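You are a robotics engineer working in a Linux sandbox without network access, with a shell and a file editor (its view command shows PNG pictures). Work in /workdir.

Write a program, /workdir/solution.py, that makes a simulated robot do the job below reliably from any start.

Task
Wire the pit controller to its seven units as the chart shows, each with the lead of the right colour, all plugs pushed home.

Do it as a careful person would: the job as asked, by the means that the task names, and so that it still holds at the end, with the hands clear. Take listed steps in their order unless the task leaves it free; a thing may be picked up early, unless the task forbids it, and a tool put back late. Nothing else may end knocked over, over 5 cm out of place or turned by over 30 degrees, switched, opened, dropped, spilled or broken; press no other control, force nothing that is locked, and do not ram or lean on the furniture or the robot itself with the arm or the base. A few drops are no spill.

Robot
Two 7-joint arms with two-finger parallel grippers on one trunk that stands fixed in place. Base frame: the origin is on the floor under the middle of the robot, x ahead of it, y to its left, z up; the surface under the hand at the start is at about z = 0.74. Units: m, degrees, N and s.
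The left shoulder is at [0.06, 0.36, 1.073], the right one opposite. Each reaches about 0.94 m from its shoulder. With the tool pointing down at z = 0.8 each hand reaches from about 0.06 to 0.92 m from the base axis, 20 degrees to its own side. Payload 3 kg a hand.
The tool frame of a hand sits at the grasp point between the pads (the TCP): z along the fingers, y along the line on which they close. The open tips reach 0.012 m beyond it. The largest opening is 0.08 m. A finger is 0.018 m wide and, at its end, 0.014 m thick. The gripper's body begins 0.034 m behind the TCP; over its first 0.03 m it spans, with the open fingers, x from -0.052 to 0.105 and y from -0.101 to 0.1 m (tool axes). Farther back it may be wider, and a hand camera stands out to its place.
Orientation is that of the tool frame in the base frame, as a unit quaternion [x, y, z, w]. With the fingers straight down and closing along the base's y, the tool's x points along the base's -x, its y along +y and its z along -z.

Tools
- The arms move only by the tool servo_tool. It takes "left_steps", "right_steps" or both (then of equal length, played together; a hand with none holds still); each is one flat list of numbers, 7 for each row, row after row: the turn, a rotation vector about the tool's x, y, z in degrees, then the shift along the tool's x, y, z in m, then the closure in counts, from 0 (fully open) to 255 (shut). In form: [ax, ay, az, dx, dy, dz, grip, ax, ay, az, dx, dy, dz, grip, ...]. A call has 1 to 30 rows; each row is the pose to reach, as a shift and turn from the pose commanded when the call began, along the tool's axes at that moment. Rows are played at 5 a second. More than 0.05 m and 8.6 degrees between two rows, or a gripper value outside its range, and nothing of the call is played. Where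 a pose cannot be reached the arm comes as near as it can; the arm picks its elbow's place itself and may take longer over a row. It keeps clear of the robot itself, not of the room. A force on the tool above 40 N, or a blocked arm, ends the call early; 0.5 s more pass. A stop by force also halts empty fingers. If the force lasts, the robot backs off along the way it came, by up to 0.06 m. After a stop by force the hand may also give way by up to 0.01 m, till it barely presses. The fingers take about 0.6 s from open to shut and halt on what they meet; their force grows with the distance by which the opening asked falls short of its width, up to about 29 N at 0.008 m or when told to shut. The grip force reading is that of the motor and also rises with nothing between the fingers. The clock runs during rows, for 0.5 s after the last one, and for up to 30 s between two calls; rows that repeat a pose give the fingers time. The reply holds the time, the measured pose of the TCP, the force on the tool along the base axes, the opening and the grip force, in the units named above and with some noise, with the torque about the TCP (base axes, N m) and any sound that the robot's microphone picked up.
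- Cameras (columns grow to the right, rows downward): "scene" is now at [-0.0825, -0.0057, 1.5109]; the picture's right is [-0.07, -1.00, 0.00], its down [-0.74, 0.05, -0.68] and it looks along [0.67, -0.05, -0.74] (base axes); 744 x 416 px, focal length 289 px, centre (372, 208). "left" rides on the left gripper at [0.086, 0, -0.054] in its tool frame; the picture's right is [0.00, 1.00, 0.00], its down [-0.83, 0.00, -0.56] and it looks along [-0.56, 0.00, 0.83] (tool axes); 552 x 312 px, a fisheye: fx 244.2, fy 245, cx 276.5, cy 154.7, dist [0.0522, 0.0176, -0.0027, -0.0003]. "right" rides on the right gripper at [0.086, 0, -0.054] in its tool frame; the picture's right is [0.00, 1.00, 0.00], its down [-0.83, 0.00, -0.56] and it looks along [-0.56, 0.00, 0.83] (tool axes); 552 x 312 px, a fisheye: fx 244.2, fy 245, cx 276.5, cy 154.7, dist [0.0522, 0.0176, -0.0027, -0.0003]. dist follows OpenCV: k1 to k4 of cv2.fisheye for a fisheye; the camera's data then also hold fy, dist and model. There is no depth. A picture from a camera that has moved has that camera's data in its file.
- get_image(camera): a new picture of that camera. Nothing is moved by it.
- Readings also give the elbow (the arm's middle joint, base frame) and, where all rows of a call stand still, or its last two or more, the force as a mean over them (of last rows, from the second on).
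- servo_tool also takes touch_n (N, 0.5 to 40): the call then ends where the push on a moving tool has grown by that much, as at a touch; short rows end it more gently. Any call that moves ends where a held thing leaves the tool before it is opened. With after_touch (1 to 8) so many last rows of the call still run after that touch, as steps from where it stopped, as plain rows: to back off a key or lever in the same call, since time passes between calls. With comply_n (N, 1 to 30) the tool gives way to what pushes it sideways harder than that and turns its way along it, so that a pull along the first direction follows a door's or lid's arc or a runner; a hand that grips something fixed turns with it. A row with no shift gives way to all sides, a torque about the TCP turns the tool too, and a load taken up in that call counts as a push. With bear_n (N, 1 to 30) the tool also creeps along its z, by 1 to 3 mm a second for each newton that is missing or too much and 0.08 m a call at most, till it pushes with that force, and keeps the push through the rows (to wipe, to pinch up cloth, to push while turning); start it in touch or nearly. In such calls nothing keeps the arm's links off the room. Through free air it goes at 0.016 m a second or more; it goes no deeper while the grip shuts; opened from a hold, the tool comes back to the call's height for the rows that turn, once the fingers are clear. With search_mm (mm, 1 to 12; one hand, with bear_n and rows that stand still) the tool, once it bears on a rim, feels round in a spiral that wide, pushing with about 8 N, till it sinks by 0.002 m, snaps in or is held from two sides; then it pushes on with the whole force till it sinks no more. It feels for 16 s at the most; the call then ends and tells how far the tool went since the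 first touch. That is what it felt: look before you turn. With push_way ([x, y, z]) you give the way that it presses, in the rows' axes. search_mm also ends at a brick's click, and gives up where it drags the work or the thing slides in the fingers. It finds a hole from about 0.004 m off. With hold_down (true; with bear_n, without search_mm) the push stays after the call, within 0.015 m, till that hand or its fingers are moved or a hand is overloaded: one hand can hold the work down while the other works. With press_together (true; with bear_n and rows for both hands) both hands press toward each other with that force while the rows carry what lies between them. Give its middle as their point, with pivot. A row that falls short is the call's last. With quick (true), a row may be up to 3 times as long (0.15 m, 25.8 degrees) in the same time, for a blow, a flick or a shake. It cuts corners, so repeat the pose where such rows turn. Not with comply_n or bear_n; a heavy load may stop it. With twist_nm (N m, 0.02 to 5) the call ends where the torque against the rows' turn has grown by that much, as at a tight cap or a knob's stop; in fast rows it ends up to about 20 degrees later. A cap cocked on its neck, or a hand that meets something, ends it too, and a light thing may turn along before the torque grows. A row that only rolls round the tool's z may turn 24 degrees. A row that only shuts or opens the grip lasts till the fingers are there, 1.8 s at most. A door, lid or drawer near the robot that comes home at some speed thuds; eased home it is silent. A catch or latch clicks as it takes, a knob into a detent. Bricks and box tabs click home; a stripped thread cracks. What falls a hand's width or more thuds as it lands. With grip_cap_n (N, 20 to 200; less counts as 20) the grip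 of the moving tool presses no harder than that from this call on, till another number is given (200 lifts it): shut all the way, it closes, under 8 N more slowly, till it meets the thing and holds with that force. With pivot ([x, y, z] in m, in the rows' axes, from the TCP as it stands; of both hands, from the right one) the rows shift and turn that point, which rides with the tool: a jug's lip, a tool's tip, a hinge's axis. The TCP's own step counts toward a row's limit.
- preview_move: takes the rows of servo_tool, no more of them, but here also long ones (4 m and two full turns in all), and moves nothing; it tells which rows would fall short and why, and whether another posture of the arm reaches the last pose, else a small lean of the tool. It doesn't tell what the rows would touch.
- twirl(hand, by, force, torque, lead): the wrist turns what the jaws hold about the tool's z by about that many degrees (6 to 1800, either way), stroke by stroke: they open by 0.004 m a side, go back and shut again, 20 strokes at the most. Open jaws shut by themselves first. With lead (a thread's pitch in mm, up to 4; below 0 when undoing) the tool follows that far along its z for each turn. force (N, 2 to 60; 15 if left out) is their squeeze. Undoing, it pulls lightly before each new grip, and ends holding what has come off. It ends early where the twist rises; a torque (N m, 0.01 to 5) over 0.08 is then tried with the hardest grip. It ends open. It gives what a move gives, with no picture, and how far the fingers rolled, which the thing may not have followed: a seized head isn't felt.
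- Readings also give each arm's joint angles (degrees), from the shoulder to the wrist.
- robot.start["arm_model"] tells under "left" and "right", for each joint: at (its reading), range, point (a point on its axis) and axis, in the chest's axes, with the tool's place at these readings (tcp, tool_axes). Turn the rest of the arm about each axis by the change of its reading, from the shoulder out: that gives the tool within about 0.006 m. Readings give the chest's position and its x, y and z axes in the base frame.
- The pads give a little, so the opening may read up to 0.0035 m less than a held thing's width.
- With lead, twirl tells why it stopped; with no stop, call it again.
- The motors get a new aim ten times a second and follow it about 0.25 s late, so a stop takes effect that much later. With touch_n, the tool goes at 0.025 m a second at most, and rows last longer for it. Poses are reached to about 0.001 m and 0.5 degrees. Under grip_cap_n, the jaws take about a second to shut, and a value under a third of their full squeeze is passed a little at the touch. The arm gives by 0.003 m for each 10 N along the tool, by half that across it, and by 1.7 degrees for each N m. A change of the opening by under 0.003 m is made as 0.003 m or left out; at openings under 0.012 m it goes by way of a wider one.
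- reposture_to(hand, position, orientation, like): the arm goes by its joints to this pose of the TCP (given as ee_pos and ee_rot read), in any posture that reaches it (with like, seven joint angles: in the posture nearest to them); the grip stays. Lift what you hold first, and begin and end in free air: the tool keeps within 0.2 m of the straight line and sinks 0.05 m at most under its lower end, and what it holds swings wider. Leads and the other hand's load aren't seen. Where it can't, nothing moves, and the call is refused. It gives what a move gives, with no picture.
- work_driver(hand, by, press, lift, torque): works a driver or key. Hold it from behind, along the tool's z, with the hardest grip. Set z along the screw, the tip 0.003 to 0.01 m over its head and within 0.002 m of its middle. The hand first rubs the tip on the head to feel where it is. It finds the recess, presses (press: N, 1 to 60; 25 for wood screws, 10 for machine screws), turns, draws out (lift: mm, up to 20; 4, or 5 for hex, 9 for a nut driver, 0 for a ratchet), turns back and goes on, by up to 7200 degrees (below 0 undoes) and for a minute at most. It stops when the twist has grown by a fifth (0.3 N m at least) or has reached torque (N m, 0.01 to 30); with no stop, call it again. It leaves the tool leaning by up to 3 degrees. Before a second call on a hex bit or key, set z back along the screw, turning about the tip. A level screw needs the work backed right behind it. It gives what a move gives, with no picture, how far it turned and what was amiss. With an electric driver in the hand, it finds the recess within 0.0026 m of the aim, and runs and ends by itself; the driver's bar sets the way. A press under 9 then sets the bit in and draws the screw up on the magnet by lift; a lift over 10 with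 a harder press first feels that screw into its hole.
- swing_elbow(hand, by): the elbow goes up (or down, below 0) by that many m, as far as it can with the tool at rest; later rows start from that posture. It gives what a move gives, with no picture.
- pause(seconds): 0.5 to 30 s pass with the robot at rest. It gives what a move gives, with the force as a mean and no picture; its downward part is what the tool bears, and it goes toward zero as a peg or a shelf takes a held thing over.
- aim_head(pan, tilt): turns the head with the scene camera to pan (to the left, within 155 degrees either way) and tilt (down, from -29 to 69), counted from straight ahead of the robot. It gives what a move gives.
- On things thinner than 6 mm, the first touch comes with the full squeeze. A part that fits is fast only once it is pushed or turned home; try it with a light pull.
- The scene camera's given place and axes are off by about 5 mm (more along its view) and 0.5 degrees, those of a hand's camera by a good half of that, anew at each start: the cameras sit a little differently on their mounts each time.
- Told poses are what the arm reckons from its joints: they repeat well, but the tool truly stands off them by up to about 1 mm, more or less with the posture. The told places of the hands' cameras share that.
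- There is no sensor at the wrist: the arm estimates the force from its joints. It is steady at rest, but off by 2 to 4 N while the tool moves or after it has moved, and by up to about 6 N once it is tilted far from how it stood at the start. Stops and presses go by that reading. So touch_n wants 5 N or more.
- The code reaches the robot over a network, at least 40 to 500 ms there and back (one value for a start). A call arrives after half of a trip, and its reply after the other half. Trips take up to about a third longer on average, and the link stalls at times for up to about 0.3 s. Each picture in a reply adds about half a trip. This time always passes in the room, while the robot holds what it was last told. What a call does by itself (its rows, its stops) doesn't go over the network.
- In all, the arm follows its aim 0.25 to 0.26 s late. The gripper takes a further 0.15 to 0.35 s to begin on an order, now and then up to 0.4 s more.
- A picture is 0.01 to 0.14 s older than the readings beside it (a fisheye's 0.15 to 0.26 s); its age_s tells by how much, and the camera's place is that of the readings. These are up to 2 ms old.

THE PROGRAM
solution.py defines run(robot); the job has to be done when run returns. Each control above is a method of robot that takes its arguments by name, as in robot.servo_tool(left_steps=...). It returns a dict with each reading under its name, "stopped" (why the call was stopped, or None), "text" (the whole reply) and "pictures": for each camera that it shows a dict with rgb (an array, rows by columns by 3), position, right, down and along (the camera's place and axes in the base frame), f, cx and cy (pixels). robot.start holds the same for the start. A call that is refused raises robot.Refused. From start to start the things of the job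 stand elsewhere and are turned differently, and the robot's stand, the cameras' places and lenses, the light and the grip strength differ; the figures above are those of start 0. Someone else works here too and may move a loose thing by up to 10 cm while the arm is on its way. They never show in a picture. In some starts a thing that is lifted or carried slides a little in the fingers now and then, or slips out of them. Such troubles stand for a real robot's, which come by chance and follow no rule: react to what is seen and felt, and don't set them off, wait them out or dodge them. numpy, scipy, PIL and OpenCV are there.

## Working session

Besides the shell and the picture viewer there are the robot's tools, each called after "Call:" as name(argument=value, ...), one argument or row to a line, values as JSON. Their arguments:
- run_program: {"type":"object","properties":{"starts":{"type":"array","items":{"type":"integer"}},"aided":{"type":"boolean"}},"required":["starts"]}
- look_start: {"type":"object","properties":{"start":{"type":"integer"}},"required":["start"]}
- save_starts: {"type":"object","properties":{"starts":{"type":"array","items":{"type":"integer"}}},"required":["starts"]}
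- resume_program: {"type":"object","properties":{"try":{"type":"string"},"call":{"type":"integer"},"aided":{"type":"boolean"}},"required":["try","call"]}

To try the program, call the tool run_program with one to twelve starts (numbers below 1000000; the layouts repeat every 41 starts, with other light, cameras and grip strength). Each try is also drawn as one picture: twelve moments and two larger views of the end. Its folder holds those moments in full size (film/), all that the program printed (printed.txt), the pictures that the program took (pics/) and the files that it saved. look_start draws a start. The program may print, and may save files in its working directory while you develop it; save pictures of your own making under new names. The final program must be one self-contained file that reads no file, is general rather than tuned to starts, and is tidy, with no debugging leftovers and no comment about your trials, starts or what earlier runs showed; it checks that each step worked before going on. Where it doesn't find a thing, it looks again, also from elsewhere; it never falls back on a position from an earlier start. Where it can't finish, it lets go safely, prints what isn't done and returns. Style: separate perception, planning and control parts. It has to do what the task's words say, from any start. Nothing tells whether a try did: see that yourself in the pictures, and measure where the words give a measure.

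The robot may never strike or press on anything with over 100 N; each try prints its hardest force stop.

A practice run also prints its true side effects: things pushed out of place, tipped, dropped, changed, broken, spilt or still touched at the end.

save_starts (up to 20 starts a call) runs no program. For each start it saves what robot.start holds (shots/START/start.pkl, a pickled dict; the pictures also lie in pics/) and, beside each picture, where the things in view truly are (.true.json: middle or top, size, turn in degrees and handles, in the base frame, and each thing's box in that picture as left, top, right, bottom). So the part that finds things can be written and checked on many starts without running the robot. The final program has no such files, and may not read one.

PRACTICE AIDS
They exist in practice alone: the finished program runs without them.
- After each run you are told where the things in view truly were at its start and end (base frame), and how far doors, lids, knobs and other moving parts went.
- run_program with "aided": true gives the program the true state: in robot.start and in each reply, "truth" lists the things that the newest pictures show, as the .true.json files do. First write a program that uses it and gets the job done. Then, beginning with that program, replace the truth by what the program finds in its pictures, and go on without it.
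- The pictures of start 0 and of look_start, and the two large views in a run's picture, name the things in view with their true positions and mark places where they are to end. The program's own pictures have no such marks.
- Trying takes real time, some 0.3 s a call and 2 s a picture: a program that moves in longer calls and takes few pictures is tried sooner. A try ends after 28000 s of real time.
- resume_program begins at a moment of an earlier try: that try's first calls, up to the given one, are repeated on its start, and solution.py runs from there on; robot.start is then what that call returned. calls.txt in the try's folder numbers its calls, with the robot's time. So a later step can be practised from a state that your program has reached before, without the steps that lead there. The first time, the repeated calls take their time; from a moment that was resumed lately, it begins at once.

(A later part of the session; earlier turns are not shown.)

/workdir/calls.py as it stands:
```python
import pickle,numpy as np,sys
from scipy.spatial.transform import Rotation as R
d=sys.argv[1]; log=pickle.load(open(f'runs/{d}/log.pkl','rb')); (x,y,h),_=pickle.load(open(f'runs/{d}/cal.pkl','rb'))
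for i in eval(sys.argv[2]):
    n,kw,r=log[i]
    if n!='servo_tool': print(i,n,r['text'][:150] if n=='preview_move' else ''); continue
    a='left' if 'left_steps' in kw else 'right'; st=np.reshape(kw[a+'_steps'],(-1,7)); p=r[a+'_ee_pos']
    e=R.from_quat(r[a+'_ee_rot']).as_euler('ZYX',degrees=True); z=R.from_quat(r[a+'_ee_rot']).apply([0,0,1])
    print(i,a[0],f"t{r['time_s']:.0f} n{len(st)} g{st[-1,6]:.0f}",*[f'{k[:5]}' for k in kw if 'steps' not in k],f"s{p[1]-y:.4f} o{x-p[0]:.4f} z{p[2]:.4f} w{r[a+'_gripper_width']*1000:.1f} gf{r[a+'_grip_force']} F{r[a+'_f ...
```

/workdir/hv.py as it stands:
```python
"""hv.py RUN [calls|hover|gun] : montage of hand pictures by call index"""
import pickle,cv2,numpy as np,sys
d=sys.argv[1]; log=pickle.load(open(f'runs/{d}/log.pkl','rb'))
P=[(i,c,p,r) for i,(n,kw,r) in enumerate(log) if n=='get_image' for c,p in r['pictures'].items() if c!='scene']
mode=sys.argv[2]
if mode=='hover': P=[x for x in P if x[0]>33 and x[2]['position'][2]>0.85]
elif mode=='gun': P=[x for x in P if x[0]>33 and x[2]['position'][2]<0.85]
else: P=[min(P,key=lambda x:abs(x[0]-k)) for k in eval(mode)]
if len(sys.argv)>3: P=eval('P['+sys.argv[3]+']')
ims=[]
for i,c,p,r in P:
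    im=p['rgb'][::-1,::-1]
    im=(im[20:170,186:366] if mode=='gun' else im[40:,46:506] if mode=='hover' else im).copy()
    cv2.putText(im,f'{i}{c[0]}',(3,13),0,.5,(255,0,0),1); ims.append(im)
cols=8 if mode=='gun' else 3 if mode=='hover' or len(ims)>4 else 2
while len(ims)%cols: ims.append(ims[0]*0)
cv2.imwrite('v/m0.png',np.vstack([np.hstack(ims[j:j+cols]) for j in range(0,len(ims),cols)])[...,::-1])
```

Call:
run_program(
  starts=[50,55,67,46,59,77,78,44],
)

```text
start 50: the program ran to its end; ended at 4076 s after 1712 calls; force stops 1, the hardest at 50 N; side effects: none; picture: runs/012_start50/film.png
truly, at the start (base frame, m): black lead middle [0.53, 0.033, 0.743]; black plug middle [0.658, 0.082, 0.747], turned -81.0 degrees; black plug middle [0.667, 0.028, 0.747], turned -81.0 degrees; red lead middle [0.539, -0.256, 0.744]; red plug middle [0.657, -0.186, 0.747], turned -71.0 degrees; red plug middle [0.675, -0.237, 0.747], turned -72.0 degrees; yellow lead middle [0.579, 0.27, 0.743]; yellow plug middle [0.714, 0.294, 0.747], turned -91.0 degrees; yellow plug middle [0.713, 0.24, 0.747], turned -91.0 degrees; purple lead middle [0.459, -0.353, 0.742]; purple plug middle [0.595, -0.362, 0.747], turned -105.0 degrees; purple plug middle [0.581, -0.414, 0.747], turned -105.0 degrees; green lead middle [0.595, -0.323, 0.744]; green plug middle [0.723, -0.328, 0.747], turned -102.0 degrees; green plug middle [0.713, -0.38, 0.747], turned -105.0 degrees; blue lead middle [0.62, 0.166, 0.743]
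truly, at the end (base frame, m): black lead middle [0.673, 0.154, 0.756]; black plug middle [0.771, 0.31, 0.78], turned -90.0 degrees; black plug middle [0.771, -0.003, 0.78], turned -91.0 degrees; red lead middle [0.679, 0.04, 0.767]; red plug middle [0.755, 0.209, 0.78], turned -96.0 degrees; red plug middle [0.771, -0.039, 0.78], turned -90.0 degrees; yellow lead middle [0.64, 0.069, 0.758]; yellow plug middle [0.771, 0.115, 0.78], turned -90.0 degrees; yellow plug middle [0.771, 0.033, 0.78], turned -90.0 degrees; purple lead middle [0.642, -0.184, 0.76]; purple plug middle [0.771, -0.111, 0.78], turned -90.0 degrees; purple plug middle [0.771, -0.255, 0.78], turned -90.0 degrees; green lead middle [0.69, -0.16, 0.766]; green plug middle [0.763, -0.33, 0.78], turned -90.0 degrees; green plug middle [0.763, -0.075, 0.78], turned -91.0 degrees; blue lead middle [0.651, -0.292, 0.758]
Not done: red plug in the unit for port C.

start 55: the program ran to its end; ended at 2878 s after 1068 calls; force stops 0; side effects: none; picture: runs/012_start55/film.png
truly, at the start (base frame, m): black lead middle [0.468, 0.075, 0.743]; black plug middle [0.585, 0.148, 0.747], turned -69.0 degrees; black plug middle [0.603, 0.097, 0.747], turned -69.0 degrees; red lead middle [0.463, -0.157, 0.745]; red plug middle [0.57, -0.07, 0.747], turned -62.0 degrees; red plug middle [0.594, -0.118, 0.747], turned -63.0 degrees; yellow lead middle [0.503, 0.454, 0.743]; yellow plug middle [0.64, 0.457, 0.747], turned -100.0 degrees; yellow plug middle [0.631, 0.404, 0.747], turned -100.0 degrees; purple lead middle [0.484, -0.257, 0.743]; purple plug middle [0.614, -0.288, 0.747], turned -112.0 degrees; purple plug middle [0.595, -0.339, 0.747], turned -116.0 degrees; green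 lead middle [0.449, -0.137, 0.745]; green plug middle [0.57, -0.164, 0.748], turned 85.0 degrees; green plug middle [0.547, -0.21, 0.747], turned 44.0 degrees; blue lead middle [0.51, 0.279, 0.743]
truly, at the end (base frame, m): black lead middle [0.572, 0.253, 0.758]; black plug middle [0.671, 0.41, 0.78], turned -90.0 degrees; black plug middle [0.671, 0.097, 0.78], turned -90.0 degrees; red lead middle [0.578, 0.156, 0.768]; red plug middle [0.671, 0.31, 0.78], turned -90.0 degrees; red plug middle [0.671, 0.061, 0.78], turned -91.0 degrees; yellow lead middle [0.54, 0.171, 0.759]; yellow plug middle [0.671, 0.215, 0.78], turned -90.0 degrees; yellow plug middle [0.671, 0.133, 0.78], turned -90.0 degrees; purple lead middle [0.543, -0.084, 0.757]; purple plug middle [0.671, -0.011, 0.78], turned -90.0 degrees; purple plug middle [0.671, -0.155, 0.78], turned -90.0 degrees; green lead middle [0.594, -0.062, 0.765]; green plug middle [0.659, 0.014, 0.751], turned 21.0 degrees; green plug middle [0.663, -0.23, 0.78], turned -90.0 degrees; blue lead middle [0.552, -0.192, 0.758]
Not done: green plug in port D.

start 67: the program ran to its end; ended at 1551 s after 563 calls; force stops 0; side effects: none; picture: runs/012_start67/film.png
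truly, at the start (base frame, m): black lead middle [0.537, 0.036, 0.743]; black plug middle [0.674, 0.04, 0.747], turned -100.0 degrees; black plug middle [0.665, -0.014, 0.747], turned -100.0 degrees; red lead middle [0.465, -0.238, 0.743]; red plug middle [0.599, -0.207, 0.747], turned -89.0 degrees; red plug middle [0.6, -0.261, 0.747], turned -89.0 degrees; yellow lead middle [0.493, 0.245, 0.743]; yellow plug middle [0.628, 0.227, 0.747], turned -109.0 degrees; yellow plug middle [0.611, 0.176, 0.747], turned -109.0 degrees; purple lead middle [0.55, -0.401, 0.749]; purple plug middle [0.67, -0.461, 0.747], turned -128.0 degrees; purple plug middle [0.637, -0.504, 0.747], turned -128.0 degrees; green lead middle [0.476, -0.432, 0.743]; green plug middle [0.577, -0.352, 0.747], turned -64.0 degrees; green plug middle [0.601, -0.401, 0.747], turned -64.0 degrees; blue lead middle [0.567, 0.112, 0.743]
truly, at the end (base frame, m): black lead middle [0.622, 0.104, 0.758]; black plug middle [0.721, 0.26, 0.78], turned -90.0 degrees; black plug middle [0.721, -0.053, 0.78], turned -91.0 degrees; red lead middle [0.606, 0.035, 0.758]; red plug middle [0.721, 0.16, 0.78], turned -90.0 degrees; red plug middle [0.721, -0.089, 0.78], turned -90.0 degrees; yellow lead middle [0.59, 0.019, 0.758]; yellow plug middle [0.721, 0.065, 0.78], turned -91.0 degrees; yellow plug middle [0.721, -0.017, 0.78], turned -90.0 degrees; purple lead middle [0.593, -0.233, 0.762]; purple plug middle [0.721, -0.161, 0.78], turned -90.0 degrees; purple plug middle [0.721, -0.305, 0.78], turned -90.0 degrees; green lead middle [0.607, -0.253, 0.758]; green plug middle [0.713, -0.125, 0.78], turned -90.0 degrees; green plug middle [0.713, -0.38, 0.78], turned -90.0 degrees; blue lead middle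 [0.601, -0.343, 0.759]
All plugs are home.

start 46: the program ran to its end; ended at 1582 s after 580 calls; force stops 1, the hardest at 40 N; side effects: none; picture: runs/012_start46/film.png
truly, at the start (base frame, m): black lead middle [0.369, 0.059, 0.743]; black plug middle [0.508, 0.066, 0.747], turned -124.0 degrees; black plug middle [0.478, 0.021, 0.747], turned -124.0 degrees; red lead middle [0.34, -0.149, 0.743]; red plug middle [0.475, -0.175, 0.747], turned -112.0 degrees; red plug middle [0.454, -0.225, 0.747], turned -112.0 degrees; yellow lead middle [0.347, 0.231, 0.743]; yellow plug middle [0.478, 0.27, 0.747], turned -85.0 degrees; yellow plug middle [0.483, 0.216, 0.747], turned -85.0 degrees; purple lead middle [0.392, -0.394, 0.744]; purple plug middle [0.519, -0.446, 0.747], turned -123.0 degrees; purple plug middle [0.488, -0.491, 0.747], turned -123.0 degrees; green lead middle [0.412, -0.321, 0.744]; green plug middle [0.525, -0.268, 0.747], turned -79.0 degrees; green plug middle [0.545, -0.319, 0.747], turned -78.0 degrees; blue lead middle [0.319, 0.114, 0.743]
truly, at the end (base frame, m): black lead middle [0.473, 0.149, 0.76]; black plug middle [0.571, 0.31, 0.78], turned -90.0 degrees; black plug middle [0.571, -0.003, 0.78], turned -90.0 degrees; red lead middle [0.456, 0.085, 0.758]; red plug middle [0.571, 0.21, 0.78], turned -91.0 degrees; red plug middle [0.571, -0.039, 0.78], turned -90.0 degrees; yellow lead middle [0.44, 0.072, 0.759]; yellow plug middle [0.571, 0.115, 0.78], turned -91.0 degrees; yellow plug middle [0.571, 0.033, 0.78], turned -91.0 degrees; purple lead middle [0.452, -0.187, 0.77]; purple plug middle [0.571, -0.111, 0.78], turned -90.0 degrees; purple plug middle [0.571, -0.255, 0.78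], turned 90.0 degrees; green lead middle [0.463, -0.194, 0.757]; green plug middle [0.563, -0.075, 0.78], turned -90.0 degrees; green plug middle [0.563, -0.33, 0.78], turned -90.0 degrees; blue lead middle [0.451, -0.292, 0.759]
All plugs are home.

start 59: the program ran to its end; ended at 1631 s after 582 calls; force stops 0; side effects: none; picture: runs/012_start59/film.png
truly, at the start (base frame, m): black lead middle [0.312, 0.062, 0.743]; black plug middle [0.439, 0.114, 0.747], turned -79.0 degrees; black plug middle [0.449, 0.061, 0.747], turned -79.0 degrees; red lead middle [0.342, -0.174, 0.743]; red plug middle [0.475, -0.141, 0.747], turned -88.0 degrees; red plug middle [0.477, -0.195, 0.747], turned -88.0 degrees; yellow lead middle [0.355, 0.252, 0.743]; yellow plug middle [0.47, 0.326, 0.747], turned -69.0 degrees; yellow plug middle [0.489, 0.275, 0.747], turned -69.0 degrees; purple lead middle [0.304, -0.302, 0.744]; purple plug middle [0.439, -0.328, 0.748], turned -111.0 degrees; purple plug middle [0.418, -0.378, 0.747], turned -113.0 degrees; green lead middle [0.388, -0.269, 0.743]; green plug middle [0.512, -0.23, 0.747], turned -86.0 degrees; green plug middle [0.516, -0.284, 0.747], turned -86.0 degrees; blue lead middle [0.421, 0.265, 0.748]
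truly, at the end (base frame, m): black lead middle [0.469, 0.202, 0.762]; black plug middle [0.571, 0.36, 0.78], turned -89.0 degrees; black plug middle [0.571, 0.047, 0.78], turned -91.0 degrees; red lead middle [0.455, 0.136, 0.759]; red plug middle [0.571, 0.26, 0.78], turned -90.0 degrees; red plug middle [0.571, 0.011, 0.78], turned -91.0 degrees; yellow lead middle [0.467, 0.13, 0.767]; yellow plug middle [0.571, 0.165, 0.78], turned -91.0 degrees; yellow plug middle [0.571, 0.083, 0.78], turned -91.0 degrees; purple lead middle [0.443, -0.131, 0.758]; purple plug middle [0.571, -0.061, 0.78], turned -90.0 degrees; purple plug middle [0.571, -0.205, 0.78], turned -90.0 degrees; green lead middle [0.458, -0.153, 0.756]; green plug middle [0.563, -0.025, 0.78], turned -91.0 degrees; green plug middle [0.563, -0.28, 0.78], turned -90.0 degrees; blue lead middle [0.469, -0.25, 0.775]
All plugs are home.

start 77: the program ran to its end; ended at 2792 s after 1142 calls; force stops 1, the hardest at 59 N; side effects: none; picture: runs/012_start77/film.png
truly, at the start (base frame, m): black lead middle [0.455, 0.044, 0.743]; black plug middle [0.572, 0.116, 0.747], turned -70.0 degrees; black plug middle [0.59, 0.065, 0.747], turned -70.0 degrees; red lead middle [0.425, -0.206, 0.743]; red plug middle [0.539, -0.135, 0.747], turned -67.0 degrees; red plug middle [0.562, -0.184, 0.747], turned -71.0 degrees; yellow lead middle [0.477, 0.281, 0.744]; yellow plug middle [0.604, 0.331, 0.747], turned -80.0 degrees; yellow plug middle [0.613, 0.278, 0.748], turned -85.0 degrees; purple lead middle [0.396, -0.418, 0.743]; purple plug middle [0.513, -0.346, 0.747], turned -67.0 degrees; purple plug middle [0.526, -0.389, 0.747], turned -71.0 degrees; green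 lead middle [0.447, -0.291, 0.743]; green plug middle [0.564, -0.238, 0.747], turned -76.0 degrees; green plug middle [0.576, -0.29, 0.747], turned -81.0 degrees; blue lead middle [0.499, 0.247, 0.745]
truly, at the end (base frame, m): black lead middle [0.57, 0.198, 0.766]; black plug middle [0.671, 0.36, 0.78], turned -90.0 degrees; black plug middle [0.671, 0.047, 0.78], turned -90.0 degrees; red lead middle [0.558, 0.134, 0.767]; red plug middle [0.671, 0.26, 0.78], turned -90.0 degrees; red plug middle [0.671, 0.011, 0.78], turned -90.0 degrees; yellow lead middle [0.562, 0.158, 0.769]; yellow plug middle [0.671, 0.165, 0.78], turned -90.0 degrees; yellow plug middle [0.671, 0.083, 0.78], turned -46.0 degrees; purple lead middle [0.543, -0.135, 0.758]; purple plug middle [0.671, -0.061, 0.78], turned -90.0 degrees; purple plug middle [0.671, -0.205, 0.78], turned -90.0 degrees; green lead middle [0.558, -0.154, 0.757]; green plug middle [0.663, -0.025, 0.78], turned -90.0 degrees; green plug middle [0.663, -0.28, 0.78], turned -90.0 degrees; blue lead middle [0.498, 0.118, 0.751]
Not done: blue plug in port G, blue plug in the unit for port G.

start 78: the program ran to its end; ended at 1749 s after 552 calls; force stops 1, the hardest at 40 N; side effects: none; picture: runs/012_start78/film.png
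truly, at the start (base frame, m): black lead middle [0.544, 0.054, 0.744]; black plug middle [0.68, 0.09, 0.747], turned -97.0 degrees; black plug middle [0.673, 0.036, 0.747], turned -97.0 degrees; red lead middle [0.478, -0.244, 0.743]; red plug middle [0.586, -0.16, 0.747], turned -64.0 degrees; red plug middle [0.61, -0.209, 0.747], turned -64.0 degrees; yellow lead middle [0.481, 0.279, 0.743]; yellow plug middle [0.609, 0.328, 0.747], turned -81.0 degrees; yellow plug middle [0.618, 0.274, 0.747], turned -81.0 degrees; purple lead middle [0.458, -0.392, 0.743]; purple plug middle [0.593, -0.37, 0.747], turned -92.0 degrees; purple plug middle [0.589, -0.427, 0.747], turned -95.0 degrees; green lead middle [0.471, -0.312, 0.744]; green plug middle [0.592, -0.265, 0.747], turned -76.0 degrees; green plug middle [0.6, -0.318, 0.747], turned -83.0 degrees; blue lead middle [0.468, 0.089, 0.743]
truly, at the end (base frame, m): black lead middle [0.623, 0.147, 0.758]; black plug middle [0.721, 0.31, 0.78], turned -90.0 degrees; black plug middle [0.721, -0.003, 0.78], turned -90.0 degrees; red lead middle [0.606, 0.084, 0.757]; red plug middle [0.721, 0.21, 0.78], turned -90.0 degrees; red plug middle [0.721, -0.039, 0.78], turned -90.0 degrees; yellow lead middle [0.59, 0.069, 0.758]; yellow plug middle [0.721, 0.115, 0.78], turned -90.0 degrees; yellow plug middle [0.721, 0.033, 0.78], turned -90.0 degrees; purple lead middle [0.593, -0.184, 0.758]; purple plug middle [0.721, -0.111, 0.78], turned -90.0 degrees; purple plug middle [0.721, -0.255, 0.78], turned -90.0 degrees; green lead middle [0.607, -0.204, 0.757]; green plug middle [0.713, -0.075, 0.78], turned -90.0 degrees; green plug middle [0.713, -0.33, 0.78], turned -90.0 degrees; blue lead middle [0.601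, -0.293, 0.759]
All plugs are home.

start 44: the program ran to its end; ended at 2051 s after 686 calls; force stops 1, the hardest at 45 N; side effects: none; picture: runs/012_start44/film.png
truly, at the start (base frame, m): black lead middle [0.367, 0.13, 0.743]; black plug middle [0.497, 0.172, 0.747], turned -83.0 degrees; black plug middle [0.503, 0.118, 0.747], turned -83.0 degrees; red lead middle [0.433, -0.068, 0.743]; red plug middle [0.569, -0.085, 0.747], turned -109.0 degrees; red plug middle [0.551, -0.136, 0.747], turned -109.0 degrees; yellow lead middle [0.405, 0.42, 0.743]; yellow plug middle [0.54, 0.44, 0.747], turned -93.0 degrees; yellow plug middle [0.537, 0.386, 0.747], turned -93.0 degrees; purple lead middle [0.336, -0.372, 0.743]; purple plug middle [0.455, -0.303, 0.747], turned -71.0 degrees; purple plug middle [0.472, -0.354, 0.747], turned -71.0 degrees; green lead middle [0.42, -0.208, 0.743]; green plug middle [0.548, -0.188, 0.747], turned -93.0 degrees; green plug middle [0.545, -0.242, 0.747], turned -93.0 degrees; blue lead middle [0.465, 0.246, 0.743]
truly, at the end (base frame, m): black lead middle [0.522, 0.247, 0.757]; black plug middle [0.621, 0.41, 0.78], turned -90.0 degrees; black plug middle [0.621, 0.097, 0.78], turned -90.0 degrees; red lead middle [0.506, 0.182, 0.761]; red plug middle [0.621, 0.31, 0.78], turned -90.0 degrees; red plug middle [0.621, 0.061, 0.78], turned -90.0 degrees; yellow lead middle [0.507, 0.131, 0.761]; yellow plug middle [0.621, 0.215, 0.78], turned -90.0 degrees; yellow plug middle [0.621, 0.133, 0.78], turned 84.0 degrees; purple lead middle [0.493, -0.086, 0.759]; purple plug middle [0.621, -0.011, 0.78], turned -90.0 degrees; purple plug middle [0.621, -0.155, 0.78], turned -90.0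 degrees; green lead middle [0.508, -0.104, 0.756]; green plug middle [0.613, 0.025, 0.78], turned -91.0 degrees; green plug middle [0.613, -0.23, 0.78], turned -90.0 degrees; blue lead middle [0.502, -0.193, 0.757]
All plugs are home.
```

```bash
cd /workdir; for r in 012_start44 012_start46 012_start59 012_start67 012_start78; do echo == $r; ./tr.sh $r | grep -v -E "^(\[[0-9]+ ok\] )?[0-9]+ [a-z]+\([^)]*\)>(aside|\[[^]]*\]) shif [lr] d(6|13|20|26) [^!]*to \S+ \S+$" | cut -c1-190; done
```

```text
== 012_start44
(green white blue black yellow red purple)
108 white(s.034 o.076 h19 q.71)>S-.072 shif r d26 turn-30 V z4 c.92 to s-.013 o.150
[1 ok] 315 yellow(s.126 o.159 h-53 q.81)>S.108 _carry!w14.0 [s.136 o.135 z.863] _carry!w14.0 [s.138 o.139 z.853] plug l d26 z2 c.00 FAIL
327 yellow(s.115 o.097 h-16 q.94)>S.108 _insert!w14.4 [s.109 o.061 z.800] plug l d26 z4 c.44 FAIL
358 yellow(s.132 o.080 h32 q.91)>S.108 _insert!w14.4 [s.108 o.062 z.799] plug l d26 z4 c.60 FAIL
386 yellow(s.111 o.068 h-91 q.84)>S.108 w2.3 shif l d130 V z1 c1.84 to s.112 o.150
399 yellow(s.072 o.216 h-73 q.79)>S.108 _insert!w14.0 [s.109 o.059 z.792] plug l d26 z2 c.00 FAIL
426 yellow(s.061 o.233 h-128 q.80)>S.108 _insert!w14.4 [s.107 o.070 z.787] plug l d26 z2 c.00 FAIL
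453 yellow(s.047 o.252 h-138 q.89)>S.108 w19.9 _insert!w14.0 [s.110 o.060 z.791] plug l d26 z2 c.00 FAIL
[2 ok]
== 012_start46
(black red green purple white blue yellow)
75 yellow  notfound
[2 ok] 226 purple(s-.357 o.057 h-66 q.72)>[s-.116 o.130 z.747] w28.8 shif r d20 turn45 z4 c1.46 to s-.125 o.120 FAIL
237 purple(s-.353 o.055 h-66 q.73)>[s-.115 o.130 z.747] w1.7 _carry!w1.4 [s-.125 o.141 z.826] shif r d34 turn45 z4 c2.06 to s-.125 o.120 FAIL
[1 ok] 268 purple(s-.124 o.323 h100 q.87)>S-.036 w19.6 shif l d13 turn180 V z4 c.71 to s-.100 o.120
[4 ok]
== 012_start59
(black red green purple white blue yellow)
38 blue(s.247 o.037 h-31 q.75)>aside _carry!w14.4 [s.254 o.049 z.768] _carry!w14.4 [s.254 o.054 z.769] shif l d20 turn15 z4 c.69 to s.250 o.180 FAIL
66 blue(s.257 o.159 h15 q.88)>aside noplan
72 yellow(s.298 o.096 h20 q.85)>aside
[2 ok] (yellow red green purple white blue)
110 yellow(s.298 o.096 h19 q.80)>S.108 _carry!w14.4 [s.263 o.116 z.890]  STOP plug r d26 z4 c.46 FAIL
122 yellow(s.298 o.099 h29 q.85)>S.108 shif r d6 V z4 c2.17 to s.212 o.090
182 blue(s.202 o.145 h-6 q.41)>aside noplan
[2 ok] 375 blue(s.206 o.141 h-5 q.45)>[s-.046 o.141 z.747] w3.0 shif r d130 V z1 c1.98 to s-.025 o.165
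390 blue(s.222 o.161 h56 q.67)>[s.104 o.161 z.747] w16.0 _carry!w16.4 [s.216 o.162 z.768]  STOP shif r d13 V z4 c.60 to s.087 o.195 FAIL
[2 ok]
== 012_start67
(black red green purple white blue yellow)
195 white  notfound
197 green(s-.228 o.150 h25 q.54)>S.000 shif r d6 turn15 V z4 c.64 to s-.113 o.135
210 green(s-.273 o.118 h-7 q.68)>S-.255 shif r d6 V z4 c.57 to s-.250 o.090
[4 ok]
== 012_start78
(black red green purple white blue yellow)
49 blue  notfound
64 black(s.114 o.062 h-6 q.75)>S.072 _insert!w14.5 [s.072 o.062 z.788] plug l d26 turn10 z2 c.58 FAIL
84 black(s.117 o.066 h7 q.72)>S.072 shif l d6 V z4 c.10 to s.087 o.120
[4 ok]
```

```bash
cd /workdir && cat > trs.sh <<'E'
#!/bin/bash
# only the irregular operations
./tr.sh $1 | grep -v -E "^(\[[0-9]+ ok\] )?[0-9]+ [a-z]+\([^)]*\)>(aside|\[[^]]*\]) shif [lr] d(6|13|20|26) [^!]*to \S+ \S+$" | sed -E 's/ z\.747\]/]/; s/ q\.[0-9]+\)/)/; s/ z[0-9] c/ c/' | cut -c1-${2:-170}
E
chmod +x trs.sh; for r in 012_start50; do echo == $r; ./trs.sh $r; done; python3 ins.py 012_start44 012_start78 | cut -c1-220
```

```text
== 012_start50
(black red green white purple blue yellow)
[1 ok] 163 red(s.118 o.135 h56)>S.285 _insert!w14.0 [s.285 o.041 z.791]  STOP _carry!w14.0 [s.285 o.041 z.791]  STOP plug l d26 c.00 FAIL
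192 red(s.284 o.017 h1)>S.285 w.0 plug l d26 c.20 FAIL
200 red(s.285 o.017 h1)>S.285 w.0 shif l d26 c1.68 to s.250 o.090 FAIL
210 red(s.285 o.017 h1)>S.285 w.0 shif l d58 turn-15 V c1.73 to s.250 o.090 FAIL
220 red(s.285 o.017 h1)>S.285 w.0 shif l d118 V c1.95 to s.250 o.090 FAIL
230 red(s.284 o.017 h1)>S.285 w.0 shif l d70 turn-15 V c1.86 to s.250 o.090 FAIL
240 red(s.284 o.017 h1)>S.285 w.0 shif l d130 V c2.03 to s.250 o.090 FAIL
250 red(s.284 o.017 h1)>S.285 w.0 shif l d94 turn-15 V c2.08 to s.250 o.090 FAIL
260 red(s.285 o.017 h1)>S.285 w2.5 _carry!w2.5 [s.183 o.166 z.775]  STOP shif l d190 V c2.48 to s.250 o.090 FAIL
274 red(s.281 o.016 h-1)>S.285 w2.8 _carry!w2.7 [s.214 o.130 z.774]  STOP shif l d142 V c2.09 to s.250 o.090 FAIL
288 red(s.282 o.017 h-2)>S.285 w.0 shif l d58 turn-30 V c3.74 to s.250 o.090 FAIL
298 red(s.285 o.017 h1)>S.285 w.0 shif l d26 c3.82 to s.250 o.090 FAIL
 == red  failed
(white green purple blue yellow)
[2 ok] 361 green(s-.097 o.236 h-109)>S.000 _insert!w14.4 [s-.000 o.060 z.798] plug r d26 c.41 FAIL
405 green(s-.095 o.233 h-99)>S.000 shif r d6 turn165 V c1.13 to s-.050 o.150
435 green(s-.047 o.147 h-83)>S.000 _insert!w14.6 [s-.003 o.061 z.792] plug r d26 c.00 FAIL
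479 green(s-.044 o.143 h-74)>S.000 _holds!w14.6 [s-.001 o.064 z.790] plug r d26 turn10 c1.13 FAIL
509 green(s-.044 o.137 h-66)>S.000 shif r d13 V c.34 to s-.000 o.135
539 green(s-.029 o.123 h-38)>S-.255 shif r d13 turn-30 V c1.11 to s-.138 o.150
[4 ok] 736 red(s.284 o.017 h1)>S.285 w.0 plug l d26 c.20 FAIL
744 red(s.284 o.018 h2)>S.285 w.0 shif l d26 c1.69 to s.287 o.180 FAIL
754 red(s.284 o.017 h2)>S.285 w.0 shif l d26 c3.83 to s.287 o.180 FAIL
764 red(s.285 o.017 h2)>S.285 w.0 shif l d26 c7.05 to s.287 o.180 FAIL
774 red(s.284 o.018 h2)>S.285 w.0 shif l d26 c11.87 to s.287 o.180 FAIL
784 red(s.284 o.018 h2)>S.285 w.0 shif l d26 c19.11 to s.287 o.180 FAIL
794 red(s.284 o.017 h1)>S.285 w.0 shif l d26 c29.95 to s.287 o.180 FAIL
804 red(s.284 o.018 h3)>S.285 w.0 shif l d26 c46.24 to s.287 o.180 FAIL
814 red(s.284 o.017 h2)>S.285 w.0 shif l d26 c70.66 to s.287 o.180 FAIL
824 red(s.285 o.017 h2)>S.285 w.0 shif l d26 c107.28 to s.287 o.180 FAIL
834 red(s.285 o.017 h2)>S.285 w.0 shif l d26 c162.22 to s.287 o.180 FAIL
844 red(s.285 o.017 h1)>S.285 w.0 shif l d26 c244.63 to s.287 o.180 FAIL
854 red(s.285 o.017 h2)>S.285 w.0 shif l d26 c368.25 to s.287 o.180 FAIL
864 red(s.284 o.017 h2)>S.285 w.0 shif l d26 c553.67 to s.287 o.180 FAIL
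 == red  failed
(red)
969 red(s.284 o.017 h2)>S.285 w.0 plug l d26 c.20 FAIL
977 red(s.284 o.017 h2)>S.285 w.0 shif l d26 c1.69 to s.287 o.180 FAIL
987 red(s.284 o.017 h2)>S.285 w.0 shif l d26 c3.83 to s.287 o.180 FAIL
997 red(s.285 o.017 h2)>S.285 w.0 shif l d26 c7.05 to s.287 o.180 FAIL
1007 red(s.285 o.017 h2)>S.285 w.0 shif l d26 c11.87 to s.287 o.180 FAIL
1017 red(s.284 o.017 h2)>S.285 w.0 shif l d26 c19.10 to s.287 o.180 FAIL
1027 red(s.285 o.018 h2)>S.285 w.0 shif l d26 c29.96 to s.287 o.180 FAIL
1037 red(s.284 o.017 h1)>S.285 w.0 shif l d26 c46.23 to s.287 o.180 FAIL
1047 red(s.284 o.017 h2)>S.285 w.0 shif l d26 c70.65 to s.287 o.180 FAIL
1057 red(s.284 o.017 h2)>S.285 w.0 shif l d26 c107.27 to s.287 o.180 FAIL
1067 red(s.284 o.017 h2)>S.285 w.0 shif l d26 c162.21 to s.287 o.180 FAIL
1077 red(s.285 o.017 h2)>S.285 w.0 shif l d26 c244.62 to s.287 o.180 FAIL
1087 red(s.284 o.017 h1)>S.285 w.0 shif l d26 c368.23 to s.287 o.180 FAIL
1097 red(s.284 o.017 h1)>S.285 w.0 shif l d26 c553.64 to s.287 o.180 FAIL
 == red  failed
1107 red(s.284 o.017 h2)>S.285 w.0 plug l d26 c.20 FAIL
1115 red(s.284 o.017 h2)>S.285 w.0 shif l d26 c1.69 to s.287 o.180 FAIL
1125 red(s.284 o.018 h2)>S.285 w.0 shif l d26 c3.83 to s.287 o.180 FAIL
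1135 red(s.284 o.018 h2)>S.285 w.0 shif l d26 c7.04 to s.287 o.180 FAIL
1145 red(s.284 o.017 h1)>S.285 w.0 shif l d26 c11.86 to s.287 o.180 FAIL
1155 red(s.284 o.017 h2)>S.285 w.0 shif l d26 c19.10 to s.287 o.180 FAIL
1165 red(s.284 o.017 h2)>S.285 w.0 shif l d26 c29.94 to s.287 o.180 FAIL
1175 red(s.284 o.017 h1)>S.285 w.0 shif l d26 c46.21 to s.287 o.180 FAIL
1185 red(s.285 o.017 h2)>S.285 w.0 shif l d26 c70.62 to s.287 o.180 FAIL
1195 red(s.284 o.017 h2)>S.285 w.0 shif l d26 c107.23 to s.287 o.180 FAIL
1205 red(s.284 o.017 h1)>S.285 w.0 shif l d26 c162.15 to s.287 o.180 FAIL
1215 red(s.285 o.017 h2)>S.285 w.0 shif l d26 c244.53 to s.287 o.180 FAIL
1225 red(s.284 o.017 h1)>S.285 w.0 shif l d26 c368.09 to s.287 o.180 FAIL
1235 red(s.284 o.017 h2)>S.285 w.0 shif l d26 c553.43 to s.287 o.180 FAIL
 == red  failed
1340 red(s.285 o.016 h1)>S.285 w.0 plug l d26 c.20 FAIL
1348 red(s.284 o.017 h2)>S.285 w.0 shif l d26 c1.69 to s.287 o.180 FAIL
1358 red(s.285 o.017 h2)>S.285 w.0 shif l d26 c3.83 to s.287 o.180 FAIL
1368 red(s.285 o.017 h2)>S.285 w.0 shif l d26 c7.04 to s.287 o.180 FAIL
1378 red(s.284 o.017 h1)>S.285 w.0 shif l d26 c11.86 to s.287 o.180 FAIL
1388 red(s.284 o.017 h2)>S.285 w.0 shif l d26 c19.09 to s.287 o.180 FAIL
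1398 red(s.284 o.018 h2)>S.285 w.0 shif l d26 c29.94 to s.287 o.180 FAIL
1408 red(s.284 o.017 h2)>S.285 w.0 shif l d26 c46.21 to s.287 o.180 FAIL
1418 red(s.285 o.017 h2)>S.285 w.0 shif l d26 c70.62 to s.287 o.180 FAIL
1428 red(s.284 o.017 h1)>S.285 w.0 shif l d26 c107.23 to s.287 o.180 FAIL
1438 red(s.284 o.017 h2)>S.285 w.0 shif l d26 c162.15 to s.287 o.180 FAIL
1448 red(s.284 o.017 h1)>S.285 w.0 shif l d26 c244.51 to s.287 o.180 FAIL
1458 red(s.285 o.017 h1)>S.285 w.0 shif l d26 c368.07 to s.287 o.180 FAIL
1468 red(s.284 o.017 h1)>S.285 w.0 shif l d26 c553.41 to s.287 o.180 FAIL
 == red  failed
1478 red(s.284 o.017 h2)>S.285 w.0 plug l d26 c.20 FAIL
1486 red(s.285 o.017 h2)>S.285 w.0 shif l d26 c1.69 to s.287 o.180 FAIL
1496 red(s.284 o.017 h2)>S.285 w.0 shif l d26 c3.83 to s.287 o.180 FAIL
1506 red(s.285 o.016 h1)>S.285 w.0 shif l d26 c7.04 to s.287 o.180 FAIL
1516 red(s.285 o.017 h2)>S.285 w.0 shif l d26 c11.86 to s.287 o.180 FAIL
1526 red(s.284 o.018 h2)>S.285 w.0 shif l d26 c19.10 to s.287 o.180 FAIL
1536 red(s.284 o.017 h2)>S.285 w.0 shif l d26 c29.94 to s.287 o.180 FAIL
1546 red(s.284 o.017 h1)>S.285 w.0 shif l d26 c46.22 to s.287 o.180 FAIL
1556 red(s.284 o.017 h2)>S.285 w.0 shif l d26 c70.62 to s.287 o.180 FAIL
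1566 red(s.285 o.017 h1)>S.285 w.0 shif l d26 c107.23 to s.287 o.180 FAIL
1576 red(s.284 o.017 h1)>S.285 w.0 shif l d26 c162.15 to s.287 o.180 FAIL
1586 red(s.284 o.017 h2)>S.285 w.0 shif l d26 c244.53 to s.287 o.180 FAIL
1596 red(s.284 o.017 h1)>S.285 w.0 shif l d26 c368.09 to s.287 o.180 FAIL
1606 red(s.284 o.017 h1)>S.285 w.0 shif l d26 c553.44 to s.287 o.180 FAIL
 == red  failed
[0 ok]
012_start44 19
  132 whi r hite(s-0.003 t0 z2: T14.1 S10.0(13s -1.4,2.9) P9.4 P9.2 P9.2 P-0.3* | 225 blu r h-15 t0 z2: T12.9 S9.0(7s 0.2,1.2) P8.0 P7.0 P7.1 P3.3 P3.4 P-0.9*
  339 yel l h-16 t0 z4: T24.8 S24.5(17s -2.4,5.8) P24.0 P23.0 P23.2 P21.3 P21.6 P18.4 P18.8 P13.6 P13.9 P10.7 P11.1 P-12.2 | 367 yel l h32 t0 z4: T27.3 S27.0(17s -6.5,-1.1) P26.6 P25.3 P25.4 P24.5 P24.7 P22.1 P22.6 P18.0
  415 yel l h-73 t0 z2: T29.7 S28.9(17s -6.8,-1.3) P25.1 P-0.3 P-0.2 P-6.5 | 438 yel l h-128 t0 z2: T29.7 S29.4(17s -1.5,5.6) P28.8 P26.9 P27.3 P24.5 P24.9 P18.9 P19.1 P-5.5
  462 yel l h-138 t0 z-0: T32.0 S27.9(17s 3.3,5.1) P24.7 P-3.6       | 481 yel l h-152 t0 z-0: T19.5 S10.7(3s -0.1,0.0) P2.7 P-3.5*      
012_start78 15
  73 bla l h-6 t10 z2: T31.1 S18.9(6s -1.0,-1.6) P14.1 P-1.8 P-1.7 P-4.0 | 194 red l h23 t0 z2: T29.7 S10.9(4s -1.5,1.3) P2.5 P-2.0*         
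  242 gre r h37 t0 z2: T10.3 S5.0(18s 0.8,-0.5) P4.9 P4.4 P4.3 P-2.9 P-2.6 P-4.5*
```

```bash
cd /workdir && cat > trs.sh <<'E'
#!/bin/bash
# only the irregular operations
./tr.sh $1 | grep -v -E "^(\[[0-9]+ ok\] )?[0-9]+ [a-z]+\([^)]*\)>(aside|\[[^]]*\]) shif [lr] d(6|13|20|26) [^!]*to \S+ \S+$" | sed -E 's/ z\.747\]/]/; s/ q\.[0-9]+\)/)/; s/ z[0-9] c/ c/' | cut -c1-170 | head -${2:-30}
E
python3 calls.py 012_start50 "range(170,192)" | cut -c1-120; python3 hv.py 012_start44 "[300,316,328,338,359,366,387,400,413]"
```

```text
170 l t433 n1 g255 s0.1064 o0.1424 z0.7622 w14.1 gf42.2 F[0.7, 1.9, 0.7]  
171 l t454 n20 g255 touch s0.2856 o0.0641 z0.7899 w14.0 gf42.2 F[-0.6, 1.9, 1.7]  
172 get_image 
173 l t455 n11 g255 touch s0.2851 o0.0564 z0.7895 w14.0 gf42.2 F[-2.2, 0.4, -1.6]   the force on the tool changed by as 
174 l t462 n5 g255 bear_ push_ searc s0.2854 o0.0472 z0.7851 w14.0 gf42.0 F[-3.5, 0.8, -0.2]   it sank and bears again, 
175 l t464 n8 g255 bear_ push_ s0.2852 o0.0466 z0.7853 w14.0 gf42.5 F[-23.8, 2.8, 6.0]  
176 l t470 n22 g255 bear_ push_ s0.2849 o0.0463 z0.7850 w14.0 gf42.2 F[-31.6, 3.5, 11.5]  
177 l t471 n5 g255 bear_ push_ s0.2850 o0.0462 z0.7853 w14.0 gf41.8 F[-3.3, -0.1, -3.0]  
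178 l t476 n22 g255 bear_ push_ s0.2849 o0.0454 z0.7855 w14.0 gf42.2 F[-28.9, 1.8, 5.9]  
179 l t478 n5 g255 bear_ push_ s0.2850 o0.0454 z0.7855 w14.0 gf41.3 F[-3.6, -1.4, -1.4]  
180 l t483 n22 g255 bear_ push_ s0.2850 o0.0452 z0.7856 w14.0 gf41.6 F[-29.1, 2.3, 6.0]  
181 l t485 n5 g255 bear_ push_ s0.2851 o0.0453 z0.7853 w14.0 gf42.2 F[-9.4, -0.2, 5.2]  
182 l t490 n22 g255 bear_ push_ s0.2851 o0.0452 z0.7852 w14.0 gf41.5 F[-31.4, 1.1, 11.0]  
183 l t492 n5 g255 bear_ push_ s0.2852 o0.0452 z0.7858 w14.0 gf41.8 F[-4.7, -1.0, -4.5]  
184 l t497 n22 g255 bear_ push_ s0.2853 o0.0442 z0.7862 w14.0 gf41.4 F[-30.3, 0.4, 1.2]  
185 l t498 n5 g255 bear_ push_ s0.2859 o0.0444 z0.7907 w14.0 gf41.7 F[-5.3, -1.3, -10.5]  
186 l t503 n22 g255 bear_ push_ s0.2856 o0.0406 z0.7912 w14.0 gf42.0 F[-30.5, 0.3, -3.8]  
187 l t505 n7 g255 s0.2853 o0.0412 z0.7912 w14.0 gf42.2 F[3.3, 0.6, -2.7]   the force on the tool passed its limit at 50
188 l t507 n11 g255 touch s0.2852 o0.0412 z0.7912 w14.0 gf42.4 F[2.8, -1.2, -1.2]   the force on the tool changed by as 
189 l t508 n7 g255 touch s0.2853 o0.0418 z0.7900 w14.0 gf42.3 F[-2.3, 1.8, -0.4]   the force on the tool changed by as m
190 l t510 n3 g159 s0.2857 o0.0426 z0.7905 w30.0 gf0.1 F[-1.8, 0.6, 1.6]  
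191 l t514 n3 g159 touch s0.2863 o0.0413 z0.8903 w30.0 gf0.1 F[-1.5, 1.4, 0.1]  
```

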